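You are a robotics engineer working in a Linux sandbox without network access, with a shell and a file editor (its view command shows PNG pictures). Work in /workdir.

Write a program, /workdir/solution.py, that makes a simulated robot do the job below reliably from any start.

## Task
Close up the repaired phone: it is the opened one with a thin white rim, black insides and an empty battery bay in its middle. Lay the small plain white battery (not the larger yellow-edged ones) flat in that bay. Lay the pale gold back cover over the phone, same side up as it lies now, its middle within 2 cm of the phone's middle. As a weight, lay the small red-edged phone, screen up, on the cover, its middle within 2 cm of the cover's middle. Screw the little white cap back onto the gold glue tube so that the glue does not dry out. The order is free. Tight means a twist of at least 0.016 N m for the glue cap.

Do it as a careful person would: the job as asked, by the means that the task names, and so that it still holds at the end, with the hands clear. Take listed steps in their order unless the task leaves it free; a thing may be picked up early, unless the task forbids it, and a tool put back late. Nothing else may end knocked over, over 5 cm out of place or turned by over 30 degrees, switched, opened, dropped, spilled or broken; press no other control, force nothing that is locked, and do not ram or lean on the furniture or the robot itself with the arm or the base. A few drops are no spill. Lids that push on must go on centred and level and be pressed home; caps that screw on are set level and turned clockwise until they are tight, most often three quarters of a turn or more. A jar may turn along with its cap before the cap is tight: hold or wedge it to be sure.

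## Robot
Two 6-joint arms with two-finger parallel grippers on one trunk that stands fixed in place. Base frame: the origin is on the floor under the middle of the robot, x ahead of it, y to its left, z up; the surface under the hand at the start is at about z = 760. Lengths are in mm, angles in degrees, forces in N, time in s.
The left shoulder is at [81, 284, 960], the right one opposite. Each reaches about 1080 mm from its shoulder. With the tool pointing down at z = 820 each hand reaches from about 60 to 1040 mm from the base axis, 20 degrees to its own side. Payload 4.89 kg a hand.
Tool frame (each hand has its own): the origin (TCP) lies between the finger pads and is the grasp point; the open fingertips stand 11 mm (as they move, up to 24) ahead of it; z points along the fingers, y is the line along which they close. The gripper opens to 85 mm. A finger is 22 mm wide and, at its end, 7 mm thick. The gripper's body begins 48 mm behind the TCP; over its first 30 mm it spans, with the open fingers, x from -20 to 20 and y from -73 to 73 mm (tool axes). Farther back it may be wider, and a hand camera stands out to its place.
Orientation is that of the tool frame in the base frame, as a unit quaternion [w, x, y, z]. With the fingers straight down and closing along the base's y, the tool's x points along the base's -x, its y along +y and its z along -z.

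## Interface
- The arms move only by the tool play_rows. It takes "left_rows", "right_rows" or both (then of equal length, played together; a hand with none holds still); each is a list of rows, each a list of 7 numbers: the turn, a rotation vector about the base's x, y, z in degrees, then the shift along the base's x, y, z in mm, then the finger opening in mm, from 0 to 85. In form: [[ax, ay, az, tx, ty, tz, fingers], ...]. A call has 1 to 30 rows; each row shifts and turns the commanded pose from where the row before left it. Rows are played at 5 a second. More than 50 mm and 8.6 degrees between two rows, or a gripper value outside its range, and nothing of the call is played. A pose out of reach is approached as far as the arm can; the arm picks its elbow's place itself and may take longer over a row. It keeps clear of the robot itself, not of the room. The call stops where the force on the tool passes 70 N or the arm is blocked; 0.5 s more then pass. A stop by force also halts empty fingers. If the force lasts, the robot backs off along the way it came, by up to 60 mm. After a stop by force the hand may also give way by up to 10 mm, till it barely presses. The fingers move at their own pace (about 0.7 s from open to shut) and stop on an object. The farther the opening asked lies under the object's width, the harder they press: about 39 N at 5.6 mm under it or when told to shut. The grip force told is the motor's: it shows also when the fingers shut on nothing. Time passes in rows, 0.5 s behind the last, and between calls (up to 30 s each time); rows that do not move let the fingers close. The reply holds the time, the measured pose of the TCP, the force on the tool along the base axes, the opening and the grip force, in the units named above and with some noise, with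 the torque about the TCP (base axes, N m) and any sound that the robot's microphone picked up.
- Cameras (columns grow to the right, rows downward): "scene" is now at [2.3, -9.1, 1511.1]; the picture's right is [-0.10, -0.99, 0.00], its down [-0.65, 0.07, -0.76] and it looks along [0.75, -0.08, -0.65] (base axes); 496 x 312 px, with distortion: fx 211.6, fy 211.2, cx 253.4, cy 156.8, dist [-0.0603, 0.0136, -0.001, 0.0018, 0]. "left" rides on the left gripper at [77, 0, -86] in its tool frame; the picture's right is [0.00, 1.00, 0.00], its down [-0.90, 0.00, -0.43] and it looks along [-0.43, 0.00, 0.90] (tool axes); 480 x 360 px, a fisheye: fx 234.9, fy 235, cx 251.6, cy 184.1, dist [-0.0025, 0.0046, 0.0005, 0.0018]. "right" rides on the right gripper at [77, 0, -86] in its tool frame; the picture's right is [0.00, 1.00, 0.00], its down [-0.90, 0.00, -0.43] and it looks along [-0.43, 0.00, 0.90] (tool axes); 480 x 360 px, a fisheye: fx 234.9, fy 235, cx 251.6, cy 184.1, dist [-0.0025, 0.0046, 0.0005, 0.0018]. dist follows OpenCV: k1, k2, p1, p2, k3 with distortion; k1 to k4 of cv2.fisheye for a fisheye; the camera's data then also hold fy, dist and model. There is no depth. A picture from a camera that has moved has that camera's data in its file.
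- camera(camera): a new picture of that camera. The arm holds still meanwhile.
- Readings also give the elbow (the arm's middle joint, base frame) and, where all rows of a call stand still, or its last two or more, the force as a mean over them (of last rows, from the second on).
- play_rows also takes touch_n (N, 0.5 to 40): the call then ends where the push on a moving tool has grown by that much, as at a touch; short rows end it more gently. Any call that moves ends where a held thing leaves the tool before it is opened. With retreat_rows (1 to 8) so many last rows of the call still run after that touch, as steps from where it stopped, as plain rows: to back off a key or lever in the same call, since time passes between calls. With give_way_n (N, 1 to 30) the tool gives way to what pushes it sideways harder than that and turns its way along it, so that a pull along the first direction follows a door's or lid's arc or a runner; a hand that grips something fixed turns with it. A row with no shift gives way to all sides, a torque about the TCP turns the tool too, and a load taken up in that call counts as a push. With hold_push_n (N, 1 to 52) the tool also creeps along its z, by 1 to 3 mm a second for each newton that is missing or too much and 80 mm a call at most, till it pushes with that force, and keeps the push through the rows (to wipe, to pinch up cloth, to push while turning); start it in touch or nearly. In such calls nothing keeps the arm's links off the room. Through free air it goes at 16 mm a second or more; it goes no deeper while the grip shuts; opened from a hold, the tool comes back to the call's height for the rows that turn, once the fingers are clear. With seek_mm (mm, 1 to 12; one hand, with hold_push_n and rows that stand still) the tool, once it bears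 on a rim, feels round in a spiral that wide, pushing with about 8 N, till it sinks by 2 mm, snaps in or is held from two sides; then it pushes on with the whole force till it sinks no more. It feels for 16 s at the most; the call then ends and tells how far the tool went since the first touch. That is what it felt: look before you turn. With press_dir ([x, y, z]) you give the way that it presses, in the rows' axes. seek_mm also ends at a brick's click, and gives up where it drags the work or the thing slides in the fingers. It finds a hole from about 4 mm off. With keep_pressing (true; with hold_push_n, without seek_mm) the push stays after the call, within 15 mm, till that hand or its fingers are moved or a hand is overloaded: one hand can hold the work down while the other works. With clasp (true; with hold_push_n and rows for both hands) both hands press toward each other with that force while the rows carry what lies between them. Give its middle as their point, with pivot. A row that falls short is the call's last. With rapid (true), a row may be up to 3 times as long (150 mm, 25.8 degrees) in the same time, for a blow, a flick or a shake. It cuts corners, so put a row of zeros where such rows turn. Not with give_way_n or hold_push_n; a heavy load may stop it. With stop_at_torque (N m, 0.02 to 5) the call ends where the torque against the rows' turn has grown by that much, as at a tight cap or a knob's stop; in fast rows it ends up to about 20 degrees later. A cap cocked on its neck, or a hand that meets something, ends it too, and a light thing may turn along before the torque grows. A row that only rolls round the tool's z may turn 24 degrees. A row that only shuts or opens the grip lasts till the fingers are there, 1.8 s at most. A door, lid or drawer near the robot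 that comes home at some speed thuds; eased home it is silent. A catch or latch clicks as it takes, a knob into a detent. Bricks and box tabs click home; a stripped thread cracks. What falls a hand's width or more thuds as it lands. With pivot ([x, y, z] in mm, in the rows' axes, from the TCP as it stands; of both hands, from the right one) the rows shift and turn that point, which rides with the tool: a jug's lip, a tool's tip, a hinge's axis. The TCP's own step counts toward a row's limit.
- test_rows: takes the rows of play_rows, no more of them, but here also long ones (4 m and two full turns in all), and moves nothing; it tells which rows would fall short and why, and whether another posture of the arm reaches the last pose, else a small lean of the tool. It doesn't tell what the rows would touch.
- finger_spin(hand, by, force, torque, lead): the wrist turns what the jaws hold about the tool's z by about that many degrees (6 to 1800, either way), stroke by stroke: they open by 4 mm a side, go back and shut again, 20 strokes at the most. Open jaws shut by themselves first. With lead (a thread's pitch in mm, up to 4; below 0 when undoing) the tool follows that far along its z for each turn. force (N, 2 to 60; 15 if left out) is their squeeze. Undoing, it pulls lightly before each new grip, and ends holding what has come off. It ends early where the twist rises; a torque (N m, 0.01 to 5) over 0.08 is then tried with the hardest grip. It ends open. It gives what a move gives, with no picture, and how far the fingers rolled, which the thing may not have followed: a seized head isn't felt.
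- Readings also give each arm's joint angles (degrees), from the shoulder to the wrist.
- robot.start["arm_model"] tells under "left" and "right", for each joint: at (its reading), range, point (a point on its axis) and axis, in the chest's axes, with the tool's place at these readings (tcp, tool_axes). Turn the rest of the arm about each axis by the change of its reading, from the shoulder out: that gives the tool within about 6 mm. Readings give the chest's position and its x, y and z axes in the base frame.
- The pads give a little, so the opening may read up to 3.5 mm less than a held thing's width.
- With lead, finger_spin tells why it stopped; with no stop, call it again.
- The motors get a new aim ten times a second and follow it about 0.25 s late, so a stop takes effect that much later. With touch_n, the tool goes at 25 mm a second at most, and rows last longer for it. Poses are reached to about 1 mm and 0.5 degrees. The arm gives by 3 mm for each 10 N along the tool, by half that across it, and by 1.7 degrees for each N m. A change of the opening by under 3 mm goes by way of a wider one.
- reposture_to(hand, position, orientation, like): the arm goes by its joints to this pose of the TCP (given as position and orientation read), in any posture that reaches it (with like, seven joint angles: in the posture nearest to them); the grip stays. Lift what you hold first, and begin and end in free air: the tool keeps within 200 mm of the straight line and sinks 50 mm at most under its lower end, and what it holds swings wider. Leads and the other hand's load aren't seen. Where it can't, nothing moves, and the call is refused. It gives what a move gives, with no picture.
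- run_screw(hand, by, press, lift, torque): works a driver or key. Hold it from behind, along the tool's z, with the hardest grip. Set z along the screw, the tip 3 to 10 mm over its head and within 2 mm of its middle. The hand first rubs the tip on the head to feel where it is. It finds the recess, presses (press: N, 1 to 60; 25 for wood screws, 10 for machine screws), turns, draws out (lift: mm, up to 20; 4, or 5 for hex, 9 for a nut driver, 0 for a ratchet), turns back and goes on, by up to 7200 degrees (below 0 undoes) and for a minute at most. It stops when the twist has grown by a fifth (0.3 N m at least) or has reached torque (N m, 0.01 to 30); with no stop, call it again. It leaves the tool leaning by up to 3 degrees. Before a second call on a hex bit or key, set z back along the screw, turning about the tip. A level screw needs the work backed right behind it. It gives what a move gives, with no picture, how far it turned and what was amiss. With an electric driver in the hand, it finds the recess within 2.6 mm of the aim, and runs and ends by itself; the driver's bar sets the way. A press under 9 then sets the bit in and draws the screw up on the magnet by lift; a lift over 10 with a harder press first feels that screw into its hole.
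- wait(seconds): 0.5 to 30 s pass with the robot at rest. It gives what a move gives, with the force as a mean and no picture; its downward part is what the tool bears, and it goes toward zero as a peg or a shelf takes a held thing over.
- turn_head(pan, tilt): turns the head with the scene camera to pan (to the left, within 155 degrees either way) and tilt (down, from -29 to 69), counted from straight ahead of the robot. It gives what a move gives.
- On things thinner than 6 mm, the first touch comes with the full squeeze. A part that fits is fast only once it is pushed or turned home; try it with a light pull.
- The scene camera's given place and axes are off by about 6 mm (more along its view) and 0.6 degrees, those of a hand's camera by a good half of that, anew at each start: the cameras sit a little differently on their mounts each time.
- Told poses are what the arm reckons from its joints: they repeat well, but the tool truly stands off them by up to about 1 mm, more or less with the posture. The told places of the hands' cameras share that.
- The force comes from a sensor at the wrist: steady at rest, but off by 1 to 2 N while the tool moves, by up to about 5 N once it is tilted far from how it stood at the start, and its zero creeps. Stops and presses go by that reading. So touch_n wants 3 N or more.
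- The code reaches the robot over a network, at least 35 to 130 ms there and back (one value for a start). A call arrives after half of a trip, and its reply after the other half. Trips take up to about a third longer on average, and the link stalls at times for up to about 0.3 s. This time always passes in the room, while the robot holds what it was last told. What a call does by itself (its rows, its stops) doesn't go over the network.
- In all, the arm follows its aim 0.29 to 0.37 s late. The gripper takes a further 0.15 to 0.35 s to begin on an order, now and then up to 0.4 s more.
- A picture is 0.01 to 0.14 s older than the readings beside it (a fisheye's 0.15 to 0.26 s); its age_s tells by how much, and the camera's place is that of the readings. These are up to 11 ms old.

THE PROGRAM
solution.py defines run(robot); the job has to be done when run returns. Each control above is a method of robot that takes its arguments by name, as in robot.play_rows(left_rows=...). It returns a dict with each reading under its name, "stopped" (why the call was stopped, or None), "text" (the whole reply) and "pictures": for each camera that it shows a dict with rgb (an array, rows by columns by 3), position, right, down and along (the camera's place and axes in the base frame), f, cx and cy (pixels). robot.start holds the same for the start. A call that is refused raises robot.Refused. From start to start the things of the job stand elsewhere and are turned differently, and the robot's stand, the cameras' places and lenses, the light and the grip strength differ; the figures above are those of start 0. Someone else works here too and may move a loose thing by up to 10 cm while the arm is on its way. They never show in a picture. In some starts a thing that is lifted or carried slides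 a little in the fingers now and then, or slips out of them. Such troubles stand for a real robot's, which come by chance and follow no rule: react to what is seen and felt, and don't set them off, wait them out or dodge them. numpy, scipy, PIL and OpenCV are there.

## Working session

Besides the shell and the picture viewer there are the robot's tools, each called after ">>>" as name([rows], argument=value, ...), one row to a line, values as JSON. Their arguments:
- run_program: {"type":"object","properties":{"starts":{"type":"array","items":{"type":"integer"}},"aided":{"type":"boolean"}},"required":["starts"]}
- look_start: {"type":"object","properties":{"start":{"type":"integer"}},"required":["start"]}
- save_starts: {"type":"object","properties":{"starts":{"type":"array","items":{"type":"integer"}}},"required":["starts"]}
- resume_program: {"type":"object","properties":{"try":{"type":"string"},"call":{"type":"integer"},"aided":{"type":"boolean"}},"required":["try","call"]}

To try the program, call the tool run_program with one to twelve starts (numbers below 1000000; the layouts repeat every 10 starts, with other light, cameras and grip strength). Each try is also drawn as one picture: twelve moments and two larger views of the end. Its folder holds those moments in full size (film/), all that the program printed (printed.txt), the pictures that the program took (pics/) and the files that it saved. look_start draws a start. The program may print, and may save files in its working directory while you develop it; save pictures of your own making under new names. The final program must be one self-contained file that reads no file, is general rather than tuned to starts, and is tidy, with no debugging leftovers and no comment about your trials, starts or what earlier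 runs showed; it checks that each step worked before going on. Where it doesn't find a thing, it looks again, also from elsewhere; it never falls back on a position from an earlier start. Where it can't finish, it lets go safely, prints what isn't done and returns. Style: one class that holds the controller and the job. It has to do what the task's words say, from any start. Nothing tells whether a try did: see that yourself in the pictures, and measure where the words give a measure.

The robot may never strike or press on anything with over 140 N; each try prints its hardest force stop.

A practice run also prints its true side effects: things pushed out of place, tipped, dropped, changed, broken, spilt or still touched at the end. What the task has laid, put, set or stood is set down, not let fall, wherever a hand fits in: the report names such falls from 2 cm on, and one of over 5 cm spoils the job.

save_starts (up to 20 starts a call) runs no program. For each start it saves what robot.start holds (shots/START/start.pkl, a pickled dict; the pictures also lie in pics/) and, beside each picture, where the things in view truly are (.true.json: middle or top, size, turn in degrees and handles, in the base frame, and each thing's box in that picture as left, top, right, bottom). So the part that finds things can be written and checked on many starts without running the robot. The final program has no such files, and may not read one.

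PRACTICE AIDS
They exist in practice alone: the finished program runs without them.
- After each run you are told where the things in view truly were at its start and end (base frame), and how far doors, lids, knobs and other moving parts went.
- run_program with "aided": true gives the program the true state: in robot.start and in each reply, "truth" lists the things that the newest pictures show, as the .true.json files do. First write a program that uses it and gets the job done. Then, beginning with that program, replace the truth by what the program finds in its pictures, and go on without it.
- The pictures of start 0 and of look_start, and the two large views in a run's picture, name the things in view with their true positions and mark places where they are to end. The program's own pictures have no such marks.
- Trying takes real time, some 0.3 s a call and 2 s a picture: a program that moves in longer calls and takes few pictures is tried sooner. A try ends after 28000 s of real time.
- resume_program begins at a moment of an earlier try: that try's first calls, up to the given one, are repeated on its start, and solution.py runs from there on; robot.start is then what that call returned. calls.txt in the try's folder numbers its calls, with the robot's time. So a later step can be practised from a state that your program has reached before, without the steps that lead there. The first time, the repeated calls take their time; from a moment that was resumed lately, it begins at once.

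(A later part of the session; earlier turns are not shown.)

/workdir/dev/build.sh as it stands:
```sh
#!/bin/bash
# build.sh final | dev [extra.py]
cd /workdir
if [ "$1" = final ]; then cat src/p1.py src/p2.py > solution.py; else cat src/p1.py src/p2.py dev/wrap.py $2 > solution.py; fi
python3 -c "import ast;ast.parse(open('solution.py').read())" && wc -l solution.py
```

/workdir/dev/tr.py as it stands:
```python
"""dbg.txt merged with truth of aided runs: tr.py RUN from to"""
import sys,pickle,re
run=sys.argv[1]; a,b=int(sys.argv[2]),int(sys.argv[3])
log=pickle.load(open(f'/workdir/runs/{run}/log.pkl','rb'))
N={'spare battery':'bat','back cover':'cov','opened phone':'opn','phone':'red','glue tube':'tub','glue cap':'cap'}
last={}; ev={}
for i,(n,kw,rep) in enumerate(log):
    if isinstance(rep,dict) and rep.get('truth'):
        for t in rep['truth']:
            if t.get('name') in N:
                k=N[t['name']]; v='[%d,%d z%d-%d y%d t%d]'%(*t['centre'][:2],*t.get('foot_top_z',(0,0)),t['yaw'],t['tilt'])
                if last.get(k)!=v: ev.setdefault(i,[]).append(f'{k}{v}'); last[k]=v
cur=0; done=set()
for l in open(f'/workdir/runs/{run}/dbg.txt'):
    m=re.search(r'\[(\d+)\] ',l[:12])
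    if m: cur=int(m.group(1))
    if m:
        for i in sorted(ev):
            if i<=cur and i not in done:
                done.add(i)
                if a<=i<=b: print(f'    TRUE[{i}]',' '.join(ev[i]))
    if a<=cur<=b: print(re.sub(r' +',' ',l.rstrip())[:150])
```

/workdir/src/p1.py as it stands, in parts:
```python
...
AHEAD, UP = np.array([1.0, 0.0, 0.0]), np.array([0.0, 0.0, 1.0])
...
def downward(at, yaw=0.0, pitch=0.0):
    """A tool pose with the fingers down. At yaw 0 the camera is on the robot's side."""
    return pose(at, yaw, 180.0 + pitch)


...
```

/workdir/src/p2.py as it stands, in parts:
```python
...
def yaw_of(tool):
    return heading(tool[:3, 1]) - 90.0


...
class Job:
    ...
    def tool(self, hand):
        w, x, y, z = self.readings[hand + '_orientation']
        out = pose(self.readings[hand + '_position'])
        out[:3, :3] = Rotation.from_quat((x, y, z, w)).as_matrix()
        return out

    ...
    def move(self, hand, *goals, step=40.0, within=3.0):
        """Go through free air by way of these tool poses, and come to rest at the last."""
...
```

```bash
cd /workdir && cp src/p1.py dev/p1_v3.py && cp src/p2.py dev/p2_v3.py && cat > dev/x1.py <<'E'
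def SETUP(job):
    r = job.robot
    def show(tag, rep):
        t = {x['name']: x for x in rep.get('truth') or []}
        print(tag, 'z', rep['right_position'][2], 'R', rep['right_opening'], 'T', rep['right_torque'][2], rep.get('fingers rolled', ''), (rep['stopped'] or '')[:25], [(k[5:], v['yaw'], v['tilt'], v['foot_top_z'][1]) for k, v in t.items() if k.startswith('glue')])
    job.grip.update(left=10, right=6)
    show('hold', r.play_rows(left_rows=[[0,0,0,0,0,0,10]]*2))
    A = 12
    show('tilt', r.play_rows(right_rows=[[0,A/3,0,0,0,0,6]]*3, pivot=[0,0,-25]))
    show('low', r.play_rows(right_rows=[[0,0,0,0,0,-1.2,6]]*27, touch_n=3))
    job.readings.update(r.log[-1][2]); T = job.tool('right')
    piv = list(map(float, T[:3, 2] * 32))
    show('turn', r.play_rows(right_rows=[[0,0,-8,0,0,0,6]]*23, hold_push_n=2.5, pivot=piv))
    show('open', r.play_rows(right_rows=[[0,0,0,0,0,0,20]]*3))
    job.readings.update(r.log[-1][2]); T = job.tool('right'); job.grip['right'] = 20
    at = T[:3, 3] + T[:3, 2] * 32 + UP * 32
    job.move('right', downward(at, yaw_of(T)))
    for i in range(3):
        show('spin', r.finger_spin(hand='right', by=540, force=10, torque=0.03, lead=1))
E
dev/build.sh dev dev/x1.py; python3 dev/tr.py 016_start27 150 166
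```

```text
1590 solution.py
    TRUE[150] tub[593,56 z780-801 y139 t91]
    TRUE[152] tub[576,38 z805-898 y138 t0]
    TRUE[154] cap[612,-258 z905-927 y64 t3]
    TRUE[155] cap[508,40 z906-928 y66 t3]
    TRUE[157] cap[538,39 z905-927 y66 t3]
[158] neck [576.3 36.9 880.9]
    TRUE[159] cap[576,37 z903-925 y66 t3]
    TRUE[160] cap[576,37 z904-926 y66 t3]
    TRUE[161] cap[577,37 z903-925 y66 t3]
    TRUE[162] tub[576,38 z804-898 y138 t1] cap[577,37 z884-905 y66 t1]
[162] lower 32.0 True z=916.9 tips=892.9 F=[-0.2, 0.0, 0.9]
    TRUE[163] cap[577,37 z883-904 y-117 t1]
    TRUE[164] tub[579,38 z804-897 y114 t1] cap[578,38 z881-903 y-139 t1]
 [164] t=363.4 finger_spin: the twist at the wrist rose to the torque asked for 379.0
    TRUE[165] tub[577,31 z760-854 y58 t2] cap[576,31 z837-859 y166 t2]
 [165] t=378.4 finger_spin: the twist at the wrist rose to the torque asked for 48.0
 fit in loose glue tube met 0.10 d=[ 2.3 2.2 0.1 1. -0.9 -0.2]
 fit in loose glue tube met 0.07 d=[-0.1 1.9 -4.3 -0.6 -6.5 0.9]
 fit in loose glue tube met 0.87 d=[ 0.1 -0.9 0.5 -1.9 -1.9 -2.2]
 fit in loose glue tube met 0.80 d=[ 0.1 0.3 -0.5 -0.3 2.3 0.1]
 fit in loose glue tube met 0.76 d=[ 0.4 1.9 1.1 -0.9 0.9 -3.3]
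 fit in loose glue tube met 0.77 d=[-0.8 1.9 -1.2 2.8 4.4 -0.4]
 fit in loose glue tube met 0.43 d=[ 1.6 -0.9 2.9 -2. -1.3 0.4]
 fit in loose glue tube met 0.33 d=[-1.2 2.7 -5.9 3. 6.5 5.4]
 fit in loose glue tube met 0.41 d=[ 0.4 1.6 -0.2 0.7 -10. 3.6]
 fit in loose glue tube met 0.34 d=[-1.1 -0.2 -2.9 2. 1.7 -1.3]
 fit in loose glue tube met 0.35 d=[-0.2 -4.9 -0.3 -3.7 3.7 -2.1]
 fit in loose glue tube met 0.25 d=[ 0.1 -3.8 0.8 -2.7 -5.4 -14.3]
 fit in loose glue tube met 0.32 d=[-3.7 -1.6 3.3 -2. 11.7 2.4]
 fit in loose glue tube met 0.36 d=[-1.1 -1.6 1.1 -2.9 -0.7 3.6]
 fit in flat glue tube met 0.76 d=[-0. 0.4 -0. 0.7 0. -0. ]
 fit in flat glue tube met 0.07 d=[ 1.9 1.4 0. 0.1 0. -0. ]
 recognise glue tube 0.73 [530.1 60.9 760.4 148.5 0. 0. ]
 fit in loose glue tube met 0.90 d=[ 0.8 -0.4 2.3 -1. -2.4 1.6]
 fit in loose glue tube met 0.90 d=[-0.6 0.4 -1.9 0.6 1.5 -0.4]
 fit in loose glue tube met 0.90 d=[ 0.8 -0.4 2.2 -2.4 -2.3 1.6]
 fit in loose glue tube met 0.90 d=[-0.6 0.4 -1.8 0.6 1.5 -0.4]
 fit in loose glue tube met 0.82 d=[-2.3 1.2 3.8 1.9 2.1 1.2]
 fit in loose glue tube met 0.76 d=[ 0.3 0. -1.5 0.1 1.8 -0.6]
 fit in loose glue tube met 0.44 d=[-2.2 -2.4 0.6 -1.4 -1. -3.7]
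 fit in loose glue tube met 0.37 d=[-0.5 -0.3 -2.9 -1.5 8.7 1.1]
 fit in loose glue tube met 0.27 d=[-1.6 4. 1.3 2.4 -6. -2. ]
 fit in loose glue tube met 0.38 d=[ 1. 0.9 1.7 1.5 -5.1 -2. ]
 fit in loose glue tube met 0.22 d=[-2.2 -1.9 2.8 1.7 8.5 -1.4]
 fit in loose glue tube met 0.18 d=[ -2.8 1. 2.1 -1.5 5.4 -11.7]
 fit in loose glue tube met 0.43 d=[ 0.9 3.5 0.1 -3.2 -0.6 -0.5]
 fit in loose glue tube met 0.39 d=[-0.5 5. 10.8 -5.2 -7.2 -1.6]
 fit in flat glue tube met 0.87 d=[-0.2 -0.2 -0.1 -0. -0.1 0. ]
 fit in flat glue tube met 0.87 d=[ 0.1 -0. -0.1 -0.3 -0.1 0. ]
 recognise glue tube 0.87 [530. 61. 760.4 148.2 0. 0. ]
 fit in loose glue tube met 0.90 d=[ 0.7 -0.3 2.4 -0.7 -2.4 1.6]
 fit in loose glue tube met 0.90 d=[-0.6 0.4 -1.9 0.7 1.5 -0.4]
 fit in loose glue tube met 0.90 d=[ 0.7 -0.3 2.3 -2.4 -2.3 1.6]
 fit in loose glue tube met 0.90 d=[-0.6 0.4 -1.8 0.6 1.5 -0.4]
 fit in loose glue tube met 0.84 d=[-1.6 -1.5 3.7 2. 2.2 1.5]
 fit in loose glue tube met 0.76 d=[ 0.2 -0. -1.3 0. 1.7 -0.8]
 fit in loose glue tube met 0.41 d=[-2.1 -2.5 0.8 -1.4 -1.4 -3.8]
 fit in loose glue tube met 0.36 d=[-0.5 -0.4 -3.3 -1.4 8.3 0.8]
 fit in loose glue tube met 0.31 d=[-1.7 4.8 1.2 3.4 -4.9 -2. ]
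 fit in loose glue tube met 0.34 d=[ 1. 0.2 1.7 0.8 -6.6 -1.6]
 fit in loose glue tube met 0.22 d=[-2.3 -2.1 2.3 1.5 9.1 -1.9]
 fit in loose glue tube met 0.19 d=[ -2.6 0.7 0.3 -1.5 6.8 -13.2]
 fit in loose glue tube met 0.43 d=[ 1. 3.5 0.1 -3.2 -0.6 -0.5]
 fit in loose glue tube met 0.37 d=[-0.5 5. 10.7 -5. -6.8 -1.5]
 fit in flat glue tube met 0.87 d=[-0.2 -0.2 -0.1 -0. -0.1 0. ]
 fit in flat glue tube met 0.87 d=[ 0. 0. -0.1 -0. -0.1 0. ]
 recognise glue tube 0.87 [530. 61. 760.4 148.2 0. 0. ]
 fit in loose glue cap met 0.19 d=[ 1.4 2.3 1.2 0. -0. 0. ]
 fit in loose glue cap met 0.19 d=[ 3. 1.1 -0.5 -0. 0. -0. ]
 fit in loose glue cap met 0.34 d=[ 1.1 -3.4 0.9 0. -0.1 0.1]
 fit in loose glue cap met 0.21 d=[-2.9 -0. 6.5 -0. -0. 0.1]
 fit in loose glue cap met 0.28 d=[ 0.5 -3.6 1.3 0. -0. -0. ]
 fit in loose glue cap met 0.26 d=[ 0.8 -4.2 -10.4 -0. -0. -0. ]
 fit in loose glue cap met 0.21 d=[ 1.6 -3. 0.8 0. 0. 0. ]
 fit in loose glue cap met 0.35 d=[ -1.6 -4.4 -10.2 -0. -0. -0. ]
 fit in loose glue cap met 0.24 d=[-3.7 -0.5 0.6 -0. -0. 0. ]
 fit in loose glue cap met 0.27 d=[-3.1 3.7 -9.9 0. -0. -0. ]
 fit in loose glue cap met 0.26 d=[ 2. -2.2 -0.7 -0. -0. 0. ]
 fit in loose glue cap met 0.25 d=[ 1.2 -1.4 -4.4 0. -0. 0.1]
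 fit in loose glue cap met 0.27 d=[-0.9 -2.6 1. 0. 0. -0.1]
 fit in loose glue cap met 0.20 d=[-0.4 -0.6 -1.1 -0. 0. -0. ]
 fit in flat glue cap met 0.32 d=[-0.3 -1.1 0. 0. -0. 0. ]
 fit in flat glue cap met 0.17 d=[ 2. 1.1 0. -0.1 -0. 0. ]
 recognise glue cap 0.20 [795.7 23.8 760.5 72. 0. 0. ]
 fit in loose glue cap met 0.19 d=[-1.7 3.9 2.8 -0. -0. -0. ]
 fit in loose glue cap met 0.20 d=[-1. -0.5 1.4 0. 0. 0. ]
 fit in loose glue cap met 0.22 d=[-1.8 -2.7 0.6 0. 0. -0. ]
 fit in loose glue cap met 0.24 d=[ 0.1 -1.1 -1.5 -0. -0. 0.1]
 fit in loose glue cap met 0.24 d=[ 0.9 -1.1 0.2 -0. -0. 0. ]
 fit in loose glue cap met 0.20 d=[-3.8 -4.5 -4.7 -0. 0. -0. ]
 fit in loose glue cap met 0.29 d=[ 0.9 -3.8 1.9 -0. 0. 0. ]
 fit in loose glue cap met 0.20 d=[ 2.9 5.1 6.1 -0. -0. -0.1]
 fit in loose glue cap met 0.26 d=[-1.6 -4.1 2.5 0. -0. -0. ]
 fit in loose glue cap met 0.25 d=[-1.4 -7.1 -9.3 0. 0.1 -0. ]
 fit in loose glue cap met 0.31 d=[ 0.7 -2. 2.5 0. 0. -0. ]
 fit in loose glue cap met 0.26 d=[ 4.7 -1.4 -3.7 -0. 0. 0. ]
 fit in loose glue cap met 0.24 d=[ 2.7 -3.5 2.5 -0. 0. 0. ]
 fit in loose glue cap met 0.23 d=[ 5.7 -0.4 -7.5 -0. -0. -0. ]
 fit in flat glue cap met 0.30 d=[-0.3 -0.1 -0. -0.1 -0. -0. ]
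 fit in flat glue cap met 0.23 d=[-0.7 2. 0. 0. 0. -0. ]
 recognise glue cap 0.16 [790.6 -92.7 770.7 78. 0. -0. ]
 fit in loose glue cap met 0.47 d=[-0.2 2.6 1.7 0. 0. -0.1]
 fit in loose glue cap met 0.46 d=[-0.5 2. 3.8 -0. 0.2 -0. ]
 fit in loose glue cap met 0.00 d=[ 0. 0. 0. -0. 0. -0.]
 fit in loose glue cap met 0.00 d=[ 0. 0. 0. -0. 0. -0.]
 fit in loose glue cap met 0.40 d=[-2.4 -2.6 2. -0. 0. -0. ]
 fit in loose glue cap met 0.25 d=[ 3.9 0.2 -1.4 -0. 0. -0.1]
 fit in loose glue cap met 0.43 d=[-0.4 1.3 -0.3 0. 0.1 -0.1]
 fit in loose glue cap met 0.33 d=[ 0.6 -0.5 -3.2 0. 0.1 -0.1]
 fit in loose glue cap met 0.48 d=[-0.5 -0.3 0.7 0. 0.1 0. ]
 fit in loose glue cap met 0.57 d=[-0.4 -0.5 -6.1 0. 0.2 0. ]
 fit in loose glue cap met 0.41 d=[-0.8 0.2 1.8 0. 0.1 0. ]
 fit in loose glue cap met 0.43 d=[ 0.3 -0.1 -3.4 0. 0.1 -0. ]
 fit in loose glue cap met 0.58 d=[-0.3 1.3 -1.1 0. -0. -0. ]
 fit in loose glue cap met 0.81 d=[-1.5 -0.1 -0.2 -0. -0. -0. ]
 fit in flat glue cap met 0.30 d=[0.5 0.3 0. 2. 0. 0. ]
 fit in flat glue cap met 0.48 d=[ 0.1 -2.7 -0.1 -0.1 0. 0. ]
 recognise glue cap 0.30 [488.6 85. 755.1 132.1 0.3 0.1]
 fit in loose glue cap met 0.40 d=[-2. -2.1 -0.1 -0. -0. 0.2]
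 fit in loose glue cap met 0.45 d=[ 2.9 -0.2 -4.7 0. -0. 0. ]
 fit in loose glue cap met 0.36 d=[-1.6 -0.3 2.3 -0. -0. -0.1]
 fit in loose glue cap met 0.12 d=[11.4 -0.1 4.1 0. -0.3 0.1]
 fit in loose glue cap met 0.55 d=[-1.3 -5.5 -1. 0. -0. 0. ]
 fit in loose glue cap met 0.00 d=[ 2.8 1.7 -7.5 -0. -0.2 0.1]
 fit in loose glue cap met 0.46 d=[ 0. 0.3 -0.1 -0. 0. 0. ]
 fit in loose glue cap met 0.46 d=[ 0.1 0.1 -0. -0. 0. 0. ]
 fit in loose glue cap met 0.31 d=[ 0.5 -1.3 -0.8 0. 0. 0. ]
 fit in loose glue cap met 0.28 d=[ 1. -3. -2.9 0. -0. 0. ]
 fit in loose glue cap met 0.29 d=[ 0. -0. 0. -0. 0. -0.]
 fit in loose glue cap met 0.29 d=[ 0. -0. 0. -0. 0. -0.]
 fit in loose glue cap met 0.49 d=[-1. 1.8 1.4 0. -0. -0. ]
 fit in loose glue cap met 0.00 d=[ 1.1 0.5 -4.8 0. -0.1 -0. ]
 fit in flat glue cap met 0.49 d=[-0.9 -1.1 0. -0.1 -0. 0. ]
 fit in flat glue cap met 0.33 d=[ 0.3 -2. 0. -0.2 -0. 0. ]
 recognise glue cap 0.19 [513.9 67.3 772.6 72. -0.1 0.2]
 fit in loose glue cap met 0.04 d=[ 2.9 4.3 -0.5 -0. 0.1 0.1]
 fit in loose glue cap met 0.04 d=[ 5.7 3.5 0.2 -0. 0.1 0.6]
 fit in loose glue cap met 0.47 d=[-0.3 0.2 -0.8 -0. 0. 0. ]
 fit in loose glue cap met 0.41 d=[ 0.7 2.9 -0.6 -0. -0. 0. ]
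 fit in loose glue cap met 0.00 d=[0. 0. 0. 0. 0. 0.]
 fit in loose glue cap met 0.00 d=[ 1. -1.8 2. -0. 0. -0. ]
 fit in loose glue cap met 0.54 d=[-3.4 -0.2 -0.7 -0. -0. -0. ]
 fit in loose glue cap met 0.00 d=[ 7.1 0.1 -6.9 0. -0.2 -0. ]
 fit in loose glue cap met 0.52 d=[ 0.9 -0.2 1.2 0. 0. -0. ]
 fit in loose glue cap met 0.52 d=[ 3.6 3.9 -7.9 -0. 0.1 0. ]
 fit in loose glue cap met 0.29 d=[ 0.2 -0.2 -2.3 -0. -0. -0. ]
 fit in loose glue cap met 0.26 d=[ 0.2 2.8 -6.4 -0. 0. -0. ]
 fit in loose glue cap met 0.64 d=[ 1.9 -1. -0.4 0. 0.1 -0. ]
 fit in loose glue cap met 0.12 d=[ 7.5 -2.1 5.3 -0. -0.9 1.2]
 fit in flat glue cap met 0.41 d=[-0.7 0.2 0.1 -0.1 0. -0. ]
 fit in flat glue cap met 0.33 d=[ 1.6 4.3 -0.1 0. 0. -0. ]
 recognise glue cap 0.47 [538.3 53.8 770.8 60. 0.1 0. ]
 fit in loose glue cap met 0.52 d=[ 1.5 0.5 2.4 -0. -0. -0. ]
 fit in loose glue cap met 0.42 d=[-0.2 0.3 -0. 0. -0.1 0.1]
 fit in loose glue cap met 0.00 d=[ 0. 0. 0. -0. 0. -0.]
 fit in loose glue cap met 0.61 d=[ 4.6 -0.6 -1.7 -0. -0. 0. ]
 fit in loose glue cap met 0.39 d=[-4.5 3. -0.5 -0. -0.1 -0. ]
 fit in loose glue cap met 0.47 d=[ 3.9 -2.1 -0.4 -0. 0. -0. ]
 fit in loose glue cap met 0.19 d=[-0. 0.6 1.4 -0. -0. -0.1]
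 fit in loose glue cap met 0.17 d=[ 0.8 1.6 -4.6 0. -0. -0. ]
 fit in loose glue cap met 0.55 d=[-1.5 1.7 1.7 0. -0.2 0.2]
 fit in loose glue cap met 0.46 d=[ 0.4 0. -1.7 0. -0.1 -0. ]
 fit in loose glue cap met 0.46 d=[ 0. -2.3 1.6 0. 0. 0. ]
 fit in loose glue cap met 0.58 d=[-2. 3.6 0.4 0. -0. 0. ]
 fit in loose glue cap met 0.57 d=[ 1. 0.5 0.7 -0. 0. -0. ]
 fit in loose glue cap met 0.83 d=[ 1. -0.3 -6.9 -0. 0. -0. ]
 fit in flat glue cap met 0.31 d=[-1. -0.9 0. 0. 0. -0. ]
 fit in flat glue cap met 0.36 d=[ 0.3 1.2 0. 0. -0. -0. ]
 recognise glue cap 0.31 [ 546.4 32.3 784. -132. 86.7 180. ]
 fit in loose glue cap met 0.52 d=[ 0.4 -0.6 -1.5 0. 0. 0. ]
 fit in loose glue cap met 0.34 d=[ 0.6 -2.1 -5.5 0. 0. -0. ]
 fit in loose glue cap met 0.00 d=[ 0. 0. 0. -0. 0. -0.]
 fit in loose glue cap met 0.00 d=[ 0. 0. 0. -0. 0. -0.]
 fit in loose glue cap met 0.46 d=[-2.1 -1.9 2.4 0. -0. -0. ]
 fit in loose glue cap met 0.27 d=[ 3.8 -2. 0.6 0. 0. -0. ]
 fit in loose glue cap met 0.48 d=[-0.8 -0.9 2.8 -0. 0. 0. ]
 fit in loose glue cap met 0.00 d=[ 2.8 5.7 -12.6 -0. 0. -0. ]
 fit in loose glue cap met 0.65 d=[ 1.6 1.1 2.4 -0. 0. -0. ]
 fit in loose glue cap met 0.00 d=[ 1.2 -0.2 -7.8 0.3 0.1 -0. ]
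 fit in loose glue cap met 0.21 d=[ 0. 0. 0. -0. 0. -0.]
 fit in loose glue cap met 0.79 d=[-1.1 -1.2 -0.5 -0. -0. -0. ]
 fit in loose glue cap met 0.36 d=[ 0.7 1.9 -4.2 0.1 0. 0.1]
 fit in loose glue cap met 0.37 d=[ 1.4 1.2 -1.2 0. -0. -0.1]
 fit in flat glue cap met 0.40 d=[ 0.9 -3.1 -0. 0.3 0. 0. ]
 fit in flat glue cap met 0.23 d=[-1.2 0.1 0. 0.2 -0. 0. ]
 recognise glue cap 0.25 [557. 35. 760.4 24.5 0. 0. ]
 fit in loose glue cap met 0.35 d=[-2.2 -3. -0.7 0. 0.1 0.2]
 fit in loose glue cap met 0.39 d=[0.2 0.1 0.8 0. 0.2 0.1]
 fit in loose glue cap met 0.46 d=[-0.4 2.8 2.8 -0. 0. 0. ]
 fit in loose glue cap met 0.59 d=[ 6.7 0.6 -3.8 -0. 0. 0.1]
 fit in loose glue cap met 0.00 d=[ 0. -0. 0. -0. 0. 0.]
 fit in loose glue cap met 0.74 d=[ 4.3 1. -2.7 0. -0. 0. ]
 fit in loose glue cap met 0.25 d=[16.7 6.6 -5.8 0. -0.1 0.3]
 fit in loose glue cap met 0.25 d=[ 0. 0. 0. -0. 0. -0.]
 fit in loose glue cap met 0.43 d=[ 0.8 -3.1 1.7 -0. -0.1 -0.1]
 fit in loose glue cap met 0.37 d=[ 2.3 -0.1 -2. 0. -0.1 -0.1]
 fit in loose glue cap met 0.32 d=[ 0.7 -3. -1.6 -0. -0. 0. ]
 fit in loose glue cap met 0.44 d=[-1.4 -7. 7.5 0. -0.1 -0.1]
 fit in loose glue cap met 0.54 d=[-0.1 0.2 -0.5 0. 0.1 0.2]
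 fit in loose glue cap met 0.49 d=[ 4.1 1.7 -17.4 0. 0. 0. ]
 fit in flat glue cap met 0.55 d=[ 2.1 -0.8 -0.1 -0.1 -0. -0. ]
 fit in flat glue cap met 0.34 d=[-1.8 -3.8 -0. -0.2 -0. 0. ]
 recognise glue cap 0.51 [ 570.4 42.7 777.2 54. 86.6 -179.8]
 fit in loose glue cap met 0.00 d=[ 5.5 -0.3 -5.6 -0. 0.2 0.1]
 fit in loose glue cap met 0.00 d=[ 0. 0. -0. 0. 0. -0.]
 fit in loose glue cap met 0.08 d=[ 0. 0. 0. -0. 0. -0.]
 fit in loose glue cap met 0.08 d=[ 0. 0. 0. -0. 0. -0.]
 fit in loose glue cap met 0.61 d=[-1.5 1.7 0.7 -0. -0. 0. ]
 fit in loose glue cap met 0.52 d=[ 5.1 -2.2 5.9 -0. 0.1 -0.1]
 fit in loose glue cap met 0.41 d=[-2.1 -0.6 3.5 0. -0. -0.1]
 fit in loose glue cap met 0.32 d=[-1.7 -1.3 -1.4 -0. 0. 0. ]
 fit in loose glue cap met 0.46 d=[-0.2 0.5 -0. 0. -0.1 0. ]
 fit in loose glue cap met 0.43 d=[ 2.1 -1.7 -7.2 -0. -0.1 0. ]
 fit in loose glue cap met 0.47 d=[ 4.2 4. 1.6 0. -0. -0. ]
 fit in loose glue cap met 0.63 d=[ 1.4 -1.5 -6.9 0. -0. 0. ]
 fit in loose glue cap met 0.57 d=[ 4.2 0.6 1. -0. 0. 0. ]
 fit in loose glue cap met 0.50 d=[ 7. 0.4 0.2 -0. 0. -0. ]
 fit in flat glue cap met 0.48 d=[-0.7 -0.1 0.1 -0. 0. 0. ]
 fit in flat glue cap met 0.32 d=[ 3.6 0.9 0. -0.2 0. -0. ]
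 recognise glue cap 0.35 [ 547.6 32.3 779.5 -132. 86.6 -180. ]
 fit in loose glue cap met 0.21 d=[-2.3 -0.3 -6.4 -0. -0. 0.1]
 fit in loose glue cap met 0.51 d=[-2.9 -6.5 -4.2 0. 0.1 -0. ]
 fit in loose glue cap met 0.00 d=[ 0. 0. 0. -0. 0. 0.]
 fit in loose glue cap met 0.32 d=[-0.1 0.7 -4.5 -0. -0. -0. ]
 fit in loose glue cap met 0.63 d=[ 0.3 -0.9 -4.2 0. -0.1 0.1]
 fit in loose glue cap met 0.69 d=[ 0.2 -0.9 -6.1 0. -0.1 -0.1]
 fit in loose glue cap met 0.42 d=[-1.2 -0.1 -6.6 0. -0. -0. ]
 fit in loose glue cap met 0.42 d=[-0.5 -0.4 -2.7 0. -0.1 -0.2]
 fit in loose glue cap met 0.64 d=[-3.6 3.4 -0.8 -0. -0. 0. ]
 fit in loose glue cap met 0.43 d=[-0.8 4.3 0.3 -0. -0. -0. ]
 fit in loose glue cap met 0.39 d=[ 0.7 -1.9 4.1 0. -0. 0.1]
 fit in loose glue cap met 0.49 d=[-1.4 -4.5 -5.6 0. -0.1 -0. ]
 fit in loose glue cap met 0.64 d=[ 1.8 -0.3 -2.1 0. -0. -0. ]
 fit in loose glue cap met 0.40 d=[ 3.4 -0.4 -2.6 -0. -0. -0. ]
 fit in flat glue cap met 0.00 d=[ 0. 0. 0. -0. 0. -0.]
 fit in flat glue cap met 0.33 d=[-1.9 0.9 -0. -0.2 -0. -0. ]
 recognise glue cap 0.28 [538.3 52.6 778.5 -48. 86.6 179.9]
 fit in loose glue cap met 0.39 d=[-2. -1. 1.5 0. 0. 0. ]
 fit in loose glue cap met 0.31 d=[-0.4 0. -1.9 0. -0. 0. ]
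 fit in loose glue cap met 0.46 d=[-0.6 2.1 0.4 0. 0. -0.1]
 fit in loose glue cap met 0.34 d=[-0.3 -0.7 -1.8 0. 0. -0.1]
 fit in loose glue cap met 0.46 d=[-0.3 -0.6 -2.6 0. 0.1 0. ]
 fit in loose glue cap met 0.41 d=[0.4 0.6 1.3 0. 0. 0. ]
 fit in loose glue cap met 0.39 d=[-1.9 2.4 2.9 0. -0.1 -0.1]
 fit in loose glue cap met 0.38 d=[-1.1 -1.1 -3.5 -0. -0.1 -0.2]
 fit in loose glue cap met 0.18 d=[-2. -1. 2. 0. 0. 0.]
< truncated lines 248-381 >
... met 0.84 d=[-0.6 0.2 4.2 -0.7 -0.9 -3. ]
 fit in loose glue tube met 0.66 d=[-0.2 2.4 -3.3 2.8 4.4 -0.4]
 fit in loose glue tube met 0.43 d=[-1.4 -4.2 2.3 0.5 6.3 -2.6]
 fit in loose glue tube met 0.31 d=[ 1.8 -0.6 -4.6 -4.1 -1.8 -5.3]
 fit in loose glue tube met 0.29 d=[-1.2 4.9 -4.7 1.3 -9.3 5.2]
 fit in loose glue tube met 0.28 d=[-1.8 3.2 -1.9 1.6 -0.5 7.5]
 fit in loose glue tube met 0.26 d=[-3.3 -2.9 5.1 3.9 6.5 1.4]
 fit in loose glue tube met 0.28 d=[-1. -4.3 6.1 -2.7 1.6 -0.6]
 fit in flat glue tube met 0.81 d=[-0. 0.5 -0.1 0.4 -0. -0. ]
 fit in flat glue tube met 0.81 d=[ 0.3 -0.3 -0.1 0.3 -0. -0. ]
 recognise glue tube 0.69 [529.9 61.5 760.3 148.5 0. 0. ]
 fit in loose glue cap met 0.19 d=[-1.3 1.4 3.1 0. 0. 0. ]
 fit in loose glue cap met 0.18 d=[ 6.8 -0.4 4.2 -0. -0. -0. ]
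 fit in loose glue cap met 0.31 d=[-0.2 -3.2 2.4 0. -0. 0. ]
 fit in loose glue cap met 0.22 d=[-0.2 -5.7 -9.3 -0. 0. 0.1]
 fit in loose glue cap met 0.26 d=[-0.5 -3.1 2.9 0. 0.1 0.1]
 fit in loose glue cap met 0.24 d=[ 1.3 -2. -3.4 0. -0.1 -0. ]
 fit in loose glue cap met 0.31 d=[-2.2 -2.7 2.2 0. -0. 0. ]
 fit in loose glue cap met 0.22 d=[-1.1 -5.5 -9.3 0. -0. 0. ]
 fit in loose glue cap met 0.28 d=[ 3.4 -1.4 1.7 0. 0. 0. ]
 fit in loose glue cap met 0.39 d=[ 1.3 2.4 -0.7 0. -0.2 -0.1]
 fit in loose glue cap met 0.19 d=[-2.7 -2.9 2. 0. -0. 0. ]
 fit in loose glue cap met 0.26 d=[ 0.8 -6.3 -10.1 -0. 0. 0. ]
 fit in loose glue cap met 0.46 d=[-2.5 -0.5 0.2 -0. 0. -0. ]
 fit in loose glue cap met 0.34 d=[ 3.8 -8.6 -6.7 0. 0.1 -0.1]
 fit in flat glue cap met 0.06 d=[-0.6 -3. 0. 0.1 -0. -0. ]
 fit in flat glue cap met 0.19 d=[-1.1 0.8 0. -0.1 0. 0. ]
 recognise glue cap 0.15 [802.9 -93.7 753.6 78. 0. 0.1]
 fit in loose glue cap met 0.24 d=[ 0.7 4.5 -1. 0. 0. -0. ]
 fit in loose glue cap met 0.16 d=[-2.1 -0.5 3.4 0. -0. 0. ]
 fit in loose glue cap met 0.22 d=[-3.2 -1.9 0.6 -0. -0. 0. ]
 fit in loose glue cap met 0.18 d=[-5.8 4.4 -8.5 -0. -0.1 -0. ]
 fit in loose glue cap met 0.29 d=[ 0.8 -3. 1.6 -0. 0. 0.1]
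 fit in loose glue cap met 0.24 d=[-3.2 -0.7 0.3 -0. 0. 0. ]
 fit in loose glue cap met 0.31 d=[ 2.6 -3.6 3.8 -0. 0.1 -0. ]
 fit in loose glue cap met 0.33 d=[ 2.3 -6.6 -7.9 -0. -0. -0.1]
 fit in loose glue cap met 0.27 d=[-3.1 0.2 1.5 0. -0. 0. ]
 fit in loose glue cap met 0.28 d=[-0.3 0.9 -0.1 0. 0. 0. ]
 fit in loose glue cap met 0.26 d=[-2.9 0.2 2.4 -0. -0. -0. ]
 fit in loose glue cap met 0.30 d=[-2.5 2. -5.5 -0. 0.1 0. ]
 fit in loose glue cap met 0.26 d=[-3.1 0.2 1.2 -0. -0. 0. ]
 fit in loose glue cap met 0.31 d=[ 3.8 -2.4 -2. 0. 0. 0. ]
 fit in flat glue cap met 0.11 d=[-2.4 1.8 -0. -0. -0. 0. ]
 fit in flat glue cap met 0.19 d=[ 1.5 2.2 0. -0.1 -0. -0. ]
 recognise glue cap 0.24 [ 800.1 -103.6 756.4 18. 0.1 -0.1]
 fit in loose glue cap met 0.52 d=[-0.6 2.9 2.4 0. 0.1 -0.1]
 fit in loose glue cap met 0.37 d=[-0.7 1.9 8.4 -0. 0. -0.4]
 fit in loose glue cap met 0.00 d=[ 0. 0. 0. -0. 0. -0.]
 fit in loose glue cap met 0.00 d=[ 0. 0. 0. -0. 0. -0.]
 fit in loose glue cap met 0.59 d=[-1.5 2. 0.4 0. -0. -0.1]
 fit in loose glue cap met 0.48 d=[ 0.1 -0. -0. 0. 0. -0.1]
 fit in loose glue cap met 0.40 d=[-0.9 1.2 0.4 0.1 0.1 -0.2]
 fit in loose glue cap met 0.36 d=[ 0.8 -0.6 -3.3 0. 0.1 -0.1]
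 fit in loose glue cap met 0.48 d=[-0.7 -0.1 0.3 0. 0.1 0.1]
 fit in loose glue cap met 0.62 d=[-0.4 -0.3 -5.5 0. 0.1 0. ]
 fit in loose glue cap met 0.40 d=[ 1.6 0.5 1.3 0. -0. 0.1]
 fit in loose glue cap met 0.44 d=[ 1.5 -1.1 -4. 0. 0. 0. ]
 fit in loose glue cap met 0.00 d=[ 2. -3.7 -9.6 -0. 0. -0. ]
 fit in loose glue cap met 0.00 d=[-0. -0. 0. -0. 0. 0.]
 fit in flat glue cap met 0.39 d=[ 0.4 0. -0. 2.1 0. 0. ]
 fit in flat glue cap met 0.37 d=[-0.4 -2.1 -0. -0.1 0. 0. ]
 recognise glue cap 0.28 [488.1 85.2 760.4 134.1 0. 0. ]
 fit in loose glue cap met 0.44 d=[-1.6 -0.7 1.5 0. -0.1 -0. ]
 fit in loose glue cap met 0.39 d=[-0.3 0.4 0.8 -0. 0. 0.1]
 fit in loose glue cap met 0.36 d=[-2.8 -0.2 1.6 0. -0. -0. ]
 fit in loose glue cap met 0.33 d=[ 4.5 1.1 6.5 -0. 0. 0. ]
 fit in loose glue cap met 0.00 d=[ 0. -0. 0. 0. 0. -0.]
 fit in loose glue cap met 0.00 d=[ 0. -0. 0. 0. 0. -0.]
 fit in loose glue cap met 0.57 d=[-1.6 -5.5 -1. 0. -0. 0. ]
 fit in loose glue cap met 0.00 d=[ 2.8 1.8 -8. -0. -0.1 0.1]
 fit in loose glue cap met 0.29 d=[-0.4 -4. -0.8 -0. 0. 0.1]
 fit in loose glue cap met 0.31 d=[ 0.6 -2.4 -2.3 -0. -0.1 -0. ]
 fit in loose glue cap met 0.33 d=[ 0. 0. 0. -0. 0. -0.]
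 fit in loose glue cap met 0.33 d=[ 0. 0. 0. -0. 0. -0.]
 fit in loose glue cap met 0.61 d=[-0.2 -1.2 1.4 -0. 0. -0.1]
 fit in loose glue cap met 0.00 d=[11. -5.4 3.9 0. 0. -0. ]
 fit in flat glue cap met 0.38 d=[ 1.9 -0.4 -0. 0.1 0. 0. ]
 fit in flat glue cap met 0.42 d=[ 0.2 -2.8 0. -0.2 -0. 0. ]
 recognise glue cap 0.15 [500.1 75.2 760.4 54.1 0. 0. ]
 fit in loose glue cap met 0.04 d=[ 0. 0. 0. 0. 0. -0.]
 fit in loose glue cap met 0.04 d=[ 0. 0. 0. 0. 0. -0.]
 fit in loose glue cap met 0.00 d=[ 0. 0. 0. -0. 0. 0.]
 fit in loose glue cap met 0.42 d=[-0.9 0.5 -2.9 0. 0. 0.1]
 fit in loose glue cap met 0.53 d=[-6.4 2.1 -0.5 -0. -0.1 0.1]
 fit in loose glue cap met 0.41 d=[7.1 0.1 3.7 0. 0. 0. ]
 fit in loose glue cap met 0.53 d=[-1.1 -1.2 -0.3 0. -0. 0. ]
 fit in loose glue cap met 0.45 d=[-2.7 -2. 1.4 0. -0. 0. ]
 fit in loose glue cap met 0.43 d=[ 2.5 -0.6 1.8 -0. 0.1 -0. ]
 fit in loose glue cap met 0.33 d=[ 1.2 -0.3 -0.3 0. 0. -0.1]
 fit in loose glue cap met 0.00 d=[16.3 6.7 -7.4 -0. -0.3 -0.2]
 fit in loose glue cap met 0.00 d=[ 0. -0. 0. -0. 0. -0.]
 fit in loose glue cap met 0.40 d=[-0.5 -1.5 -1.9 -0. -0.1 -0.1]
 fit in loose glue cap met 0.47 d=[ 1.4 2.4 -13.2 -0. -0. 0.1]
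 fit in flat glue cap met 0.47 d=[-0. 0.1 0.1 0. 0. -0. ]
 fit in flat glue cap met 0.00 d=[ 0. 0. 0. -0. 0. 0.]
 recognise glue cap 0.22 [535.2 54.6 760.5 84. 0. 0. ]
 fit in loose glue cap met 0.08 d=[ 0. 0. 0. 0. 0. -0.]
 fit in loose glue cap met 0.12 d=[ 0. 0. 0. 0. 0. -0.]
 fit in loose glue cap met 0.00 d=[ 0. 0. 0. -0. 0. -0.]
 fit in loose glue cap met 0.67 d=[ 4.5 -1.7 -2.7 -0. -0. 0. ]
 fit in loose glue cap met 0.36 d=[-4.5 2.1 0.3 0. -0.1 0. ]
 fit in loose glue cap met 0.36 d=[-3.3 0.1 -0.9 0. 0. -0.1]
 fit in loose glue cap met 0.43 d=[-0.3 -5.6 1.7 -0. 0. 0.1]
 fit in loose glue cap met 0.00 d=[ 3.9 3.6 -8.1 0. 0. -0. ]
 fit in loose glue cap met 0.23 d=[-4.5 -0.1 1.2 0. -0. -0. ]
 fit in loose glue cap met 0.33 d=[-3.1 2.1 6.9 0. 0.1 -0.1]
 fit in loose glue cap met 0.46 d=[-0.1 3.7 0.3 -0. -0.2 0. ]
 fit in loose glue cap met 0.48 d=[ 1.1 0.4 -6.4 -0. -0. -0.1]
 fit in loose glue cap met 0.43 d=[-0.3 0.5 0.9 -0. -0. -0. ]
 fit in loose glue cap met 0.45 d=[ 0.8 -0.1 -1.6 -0. 0. -0. ]
 fit in flat glue cap met 0.30 d=[ 0.2 0.7 -0.1 -0.5 -0. -0. ]
 fit in flat glue cap met 0.21 d=[ 0. 0. 0. -0. 0. 0.]
 recognise glue cap 0.34 [518.7 60.6 771.4 78. -0.2 -0. ]
 fit in loose glue cap met 0.24 d=[ 0.5 -6.2 -3.4 0. 0. 0. ]
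 fit in loose glue cap met 0.00 d=[14.1 -2.8 0.4 0. -0.1 0.8]
 fit in loose glue cap met 0.00 d=[0. 0. 0. 0. 0. 0.]
 fit in loose glue cap met 0.92 d=[6.2 1. 2.4 0. 0. 0. ]
 fit in loose glue cap met 0.36 d=[-1.4 -2.5 2.6 0. -0. 0. ]
 fit in loose glue cap met 0.31 d=[-7.3 1.2 -1.5 0. -0. 0. ]
 fit in loose glue cap met 0.12 d=[ 0. 0. -0. 0. 0. 0.]
 fit in loose glue cap met 0.12 d=[ 0. 0. -0. 0. 0. 0.]
 fit in loose glue cap met 0.49 d=[ 0.2 -2.4 -1.9 0. -0.1 0. ]
 fit in loose glue cap met 0.33 d=[ 0.7 -1.9 1.2 0. -0.3 -0. ]
 fit in loose glue cap met 0.46 d=[-2. -1.9 3.6 0. -0. 0.3]
 fit in loose glue cap met 0.43 d=[-0. -0.8 -6. -0. -0. 0.1]
 fit in loose glue cap met 0.51 d=[ 0.4 -2.9 1.4 0. -0. 0. ]
 fit in loose glue cap met 0.00 d=[ 1.1 4.7 -8. 0. -0.1 0. ]
 fit in flat glue cap met 0.88 d=[ 5.9 0.2 0.2 -0. 0. 0. ]
 fit in flat glue cap met 0.05 d=[-3.7 -3.4 -0.1 0. -0. 0. ]
 recognise glue cap 0.39 [ 568.9 45.2 760.1 60. 86.6 -180. ]
 fit in loose glue cap met 0.50 d=[-2.3 -8.3 -1.6 -0. -0. 0.1]
 fit in loose glue cap met 0.50 d=[-0.2 -0.2 -0. 0. -0. 0. ]
 fit in loose glue cap met 0.56 d=[ 0. 1.6 -1.2 0. -0.1 -0. ]
 fit in loose glue cap met 0.41 d=[-1.3 -5.7 5.9 0. -0.1 -0. ]
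 fit in loose glue cap met 0.00 d=[ 7.5 8.4 -22.6 -0. -0.7 -0.7]
 fit in loose glue cap met 0.00 d=[-0. 0. 0. 0. 0. 0.]
 fit in loose glue cap met 0.33 d=[ 0.2 -2.3 -0.1 0. -0. 0. ]
 fit in loose glue cap met 0.00 d=[ 1.9 4.3 -7. 0. -0. 0.4]
 fit in loose glue cap met 0.00 d=[ 0. 0. 0. -0. 0. -0.]
 fit in loose glue cap met 0.00 d=[ 0. 0. 0. -0. 0. -0.]
 fit in loose glue cap met 0.37 d=[-0.2 0.5 -1.9 -0. -0. -0. ]
 fit in loose glue cap met 0.32 d=[ 0.6 2.2 -13.5 -0. -0. -0. ]
 fit in loose glue cap met 0.00 d=[-0.2 1.7 -6.2 0. 0. -0.1]
 fit in loose glue cap met 0.00 d=[ 0. 0. -0. 0. 0. 0.]
 fit in flat glue cap met 0.34 d=[-0.9 -1. 0. 0.1 -0. -0. ]
 fit in flat glue cap met 0.68 d=[ 3.1 -0.9 0.1 -0. 0. -0. ]
 recognise glue cap 0.29 [568.2 45.8 763.4 60. 86.6 180. ]
 fit in loose glue cap met 0.00 d=[-1.1 -1.5 -7.5 0. 0.1 -0. ]
 fit in loose glue cap met 0.00 d=[ 0. -0. 0. 0. 0. -0.]
 fit in loose glue cap met 0.00 d=[ 0. 0. 0. -0. 0. -0.]
 fit in loose glue cap met 0.00 d=[ 0. 0. 0. -0. 0. -0.]
 fit in loose glue cap met 0.57 d=[-5.5 3.3 -3.5 0. -0. -0.1]
 fit in loose glue cap met 0.48 d=[-10.7 5.7 -1. 0. 0. -0.1]
 fit in loose glue cap met 0.32 d=[ 1. 1.7 0.8 -0. -0.1 0.1]
 fit in loose glue cap met 0.56 d=[-1.7 3. -7. 0. 0.1 -0.1]
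 fit in loose glue cap met 0.30 d=[ 0.9 -0.4 -1.6 0. 0.1 -0.1]
 fit in loose glue cap met 0.37 d=[ 0.4 -0.5 -7.1 -0. -0. -0. ]
 fit in loose glue cap met 0.33 d=[ 0.2 -2.1 1.2 0. -0. 0. ]
 fit in loose glue cap met 0.55 d=[-1.9 -0.4 -0.2 -0. 0. 0. ]
 fit in loose glue cap met 0.62 d=[ 6. 2.2 0.2 -0. 0.1 -0. ]
 fit in loose glue cap met 0.89 d=[ 3.3 1. 0.4 0. 0. -0.1]
 fit in flat glue cap met 0.89 d=[-5.2 -0.7 0. 0. -0. -0. ]
 fit in flat glue cap met 0.44 d=[ 0.7 1.5 0. -0. 0. -0. ]
 recognise glue cap 0.56 [503.2 75.5 774.2 -36. 86.5 179.9]
 fit in loose glue cap met 0.96 d=[-1.4 0.2 -0.2 -0. -0. -0. ]
 fit in loose glue cap met 0.83 d=[ 3.8 -1.1 0.8 -0. 0. -0. ]
 fit in loose glue cap met 0.00 d=[ 0. 0. 0. -0. 0. -0.]
 fit in loose glue cap met 0.00 d=[ 0. 0. 0. -0. 0. -0.]
 fit in loose glue cap met 0.58 d=[-1.6 1.1 -3.6 0. -0.1 -0. ]
 fit in loose glue cap met 0.55 d=[ 5.1 -2. 5.7 -0. 0.1 -0.1]
 fit in loose glue cap met 0.42 d=[1.9 0.5 0.9 0. 0. 0. ]
 fit in loose glue cap met 0.29 d=[ 0. 0. -0.1 0. -0. -0. ]
 fit in loose glue cap met 0.39 d=[-1.4 3.9 1.2 0. 0.1 -0.1]
 fit in loose glue cap met 0.40 d=[ 2.7 1.8 -8.1 0. -0.1 -0. ]
 fit in loose glue cap met 0.50 d=[-0.1 -2. -0.1 0. 0. 0. ]
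 fit in loose glue cap met 0.49 d=[-1.5 0.9 4.9 0. 0.1 0. ]
 fit in loose glue cap met 0.21 d=[ 0. 0. 0. -0. 0. -0.]
 fit in loose glue cap met 0.21 d=[ 0. 0. 0. -0. 0. -0.]
 fit in flat glue cap met 0.43 d=[ 2.2 0. 0. 0. -0. 0. ]
 fit in flat glue cap met 0.04 d=[0. 0. 0. 0. 0. 0.]
 recognise glue cap 0.38 [ 548.4 32.9 779.8 -132. 86.6 179.9]
 fit in loose glue cap met 0.12 d=[ 0. -0. 0. -0. 0. 0.]
 fit in loose glue cap met 0.12 d=[ 0. -0. 0. -0. 0. 0.]
 fit in loose glue cap met 0.00 d=[ 0. 0. 0. -0. 0. -0.]
 fit in loose glue cap met 0.00 d=[ 0. 0. 0. -0. 0. -0.]
 fit in loose glue cap met 0.41 d=[-0. 3.2 1.1 0. 0. -0.1]
 fit in loose glue cap met 0.26 d=[-0.8 -0.1 1.8 0. 0. 0. ]
 fit in loose glue cap met 0.58 d=[-1.6 1.1 -2.2 0. -0. -0. ]
 fit in loose glue cap met 0.55 d=[ 4.9 -1.9 5.7 -0. 0.1 -0.1]
 fit in loose glue cap met 0.36 d=[ 2.2 2.2 -0.7 -0. -0. 0. ]
 fit in loose glue cap met 0.45 d=[ 2.1 -0.4 -0.4 0. -0.1 -0. ]
 fit in loose glue cap met 0.53 d=[ 0.1 0.5 2. -0. 0. 0.1]
 fit in loose glue cap met 0.60 d=[ 1.1 1. -6.4 0. 0. 0. ]
 fit in loose glue cap met 0.47 d=[-0.6 -3.3 -0.2 0. 0. 0. ]
 fit in loose glue cap met 0.50 d=[-1.6 0.9 5.7 0. 0.1 0. ]
 fit in flat glue cap met 0.46 d=[1.5 0.1 0.1 0.2 0. 0. ]
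 fit in flat glue cap met 0.08 d=[ 0. 0. 0. -0. 0. -0.]
 recognise glue cap 0.40 [529.5 59.4 765.9 66. 0.1 0. ]
 fit in loose glue cap met 0.38 d=[ 0.5 0.5 -0.8 0. -0. -0. ]
 fit in loose glue cap met 0.70 d=[-3.3 -3.1 -1.4 0. 0. -0. ]
 fit in loose glue cap met 0.00 d=[ 0.8 -1.1 -3.7 -0. -0. 0.1]
 fit in loose glue cap met 0.00 d=[ 0. 0. 0. -0. 0. 0.]
 fit in loose glue cap met 0.50 d=[-1.5 -1.2 -5.4 0. 0. -0. ]
 fit in loose glue cap met 0.42 d=[-0.4 -0.3 -2.5 0. 0. -0.1]
 fit in loose glue cap met 0.46 d=[0.4 2.5 4.3 0. 0. 0.1]
 fit in loose glue cap met 0.28 d=[-0.8 -2.4 -9.3 0. 0.1 0. ]
 fit in loose glue cap met 0.50 d=[-0.4 0.6 -2.2 -0. -0. -0. ]
 fit in loose glue cap met 0.79 d=[-4. -0.3 1. -0. -0. -0.1]
 fit in loose glue cap met 0.81 d=[ 6.7 0.6 -2.2 -0. -0. 0. ]
 fit in loose glue cap met 0.88 d=[ 5. 0.7 -1.3 0. 0. 0. ]
 fit in loose glue cap met 0.55 d=[-2. 0.5 -2.6 0. -0. 0. ]
 fit in loose glue cap met 0.60 d=[ 0.3 -1.6 -5.9 0. -0. 0. ]
 fit in flat glue cap met 0.88 d=[-5.4 0. -0.2 0. -0. 0. ]
 fit in flat glue cap met 0.48 d=[ 4.7 0.6 -0.1 -0. -0. 0. ]
 recognise glue cap 0.58 [503.9 78.3 771.8 -30. 86.6 180. ]
 fit in loose glue cap met 0.00 d=[0. 0. 0. 0. 0. 0.]
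 fit in loose glue cap met 0.29 d=[ 8.6 -2.4 -1.6 -0. -0. -0.1]
 fit in loose glue cap met 0.00 d=[ 0. 0. 0. -0. 0. -0.]
 fit in loose glue cap met 0.04 d=[ 0. 0. 0. -0. 0. -0.]
 fit in loose glue cap met 0.31 d=[-7.8 -0.2 0.8 0. -0. -0.1]
 fit in loose glue cap met 0.39 d=[-6.8 1.2 -0.4 0. -0. -0.1]
 fit in loose glue cap met 0.00 d=[ 0. 0. 0. -0. 0. -0.]
 fit in loose glue cap met 0.00 d=[ 0. 0. 0. -0. 0. -0.]
 fit in loose glue cap met 0.53 d=[-0.8 0.2 -0.3 -0. -0. 0. ]
 fit in loose glue cap met 0.46 d=[ 0.3 -0.3 0.2 -0. 0. -0. ]
 fit in loose glue cap met 0.52 d=[-0.7 -0.4 4.1 -0. -0.2 0.1]
 fit in loose glue cap met 0.45 d=[-0.6 1. -5.4 -0. -0.1 0.1]
 fit in loose glue cap met 0.29 d=[17.1 -0.8 -1.9 0. -0.1 0.1]
 fit in loose glue cap met 0.71 d=[-1.6 -0.7 0.2 0. -0. -0. ]
 fit in flat glue cap met 0.52 d=[-0.3 0.4 0.1 -0.2 -0. 0. ]
 fit in flat glue cap met 0.12 d=[ 0. -0. 0. 0. 0. 0.]
 recognise glue cap 0.27 [530.1 57. 760.5 11.8 0. 0. ]
 fit in loose glue cap met 0.00 d=[0. 0. 0. 0. 0. 0.]
 fit in loose glue cap met 0.00 d=[0. 0. 0. 0. 0. 0.]
 fit in loose glue cap met 0.39 d=[-3. -0.2 -1.2 0. -0. -0.2]
 fit in loose glue cap met 0.29 d=[-3.7 0.1 -0.9 0. -0. -0.2]
 fit in loose glue cap met 0.48 d=[ 0.4 1.6 1.5 0. -0.2 0. ]
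 fit in loose glue cap met 0.44 d=[ 0.6 -0.2 1.3 0. -0.1 0. ]
 fit in loose glue cap met 0.57 d=[-0. -0.6 -0.3 -0. -0. 0. ]
 fit in loose glue cap met 0.00 d=[-2.6 1.4 -6.5 0. -0.1 0. ]
 fit in loose glue cap met 0.62 d=[-0.3 -0.1 0.6 -0. -0. -0. ]
 fit in loose glue cap met 0.47 d=[-1. -0.5 1.4 -0. -0. 0. ]
 fit in loose glue cap met 0.00 d=[-0. -0. -0. 0. 0. 0.]
 fit in loose glue cap met 0.00 d=[-0. -0. -0. 0. 0. 0.]
 fit in loose glue cap met 0.00 d=[0. 0. 0. 0. 0. 0.]
 fit in loose glue cap met 0.50 d=[ 0.6 -0.6 -0.4 -0. 0. 0. ]
 fit in flat glue cap met 0.41 d=[ 2.1 -1. -0. -0. 0. 0. ]
 fit in flat glue cap met 0.00 d=[ 0. -0. 0. 0. 0. 0.]
 recognise glue cap 0.40 [542.2 58.4 780.3 66. -0.3 0.1]
```

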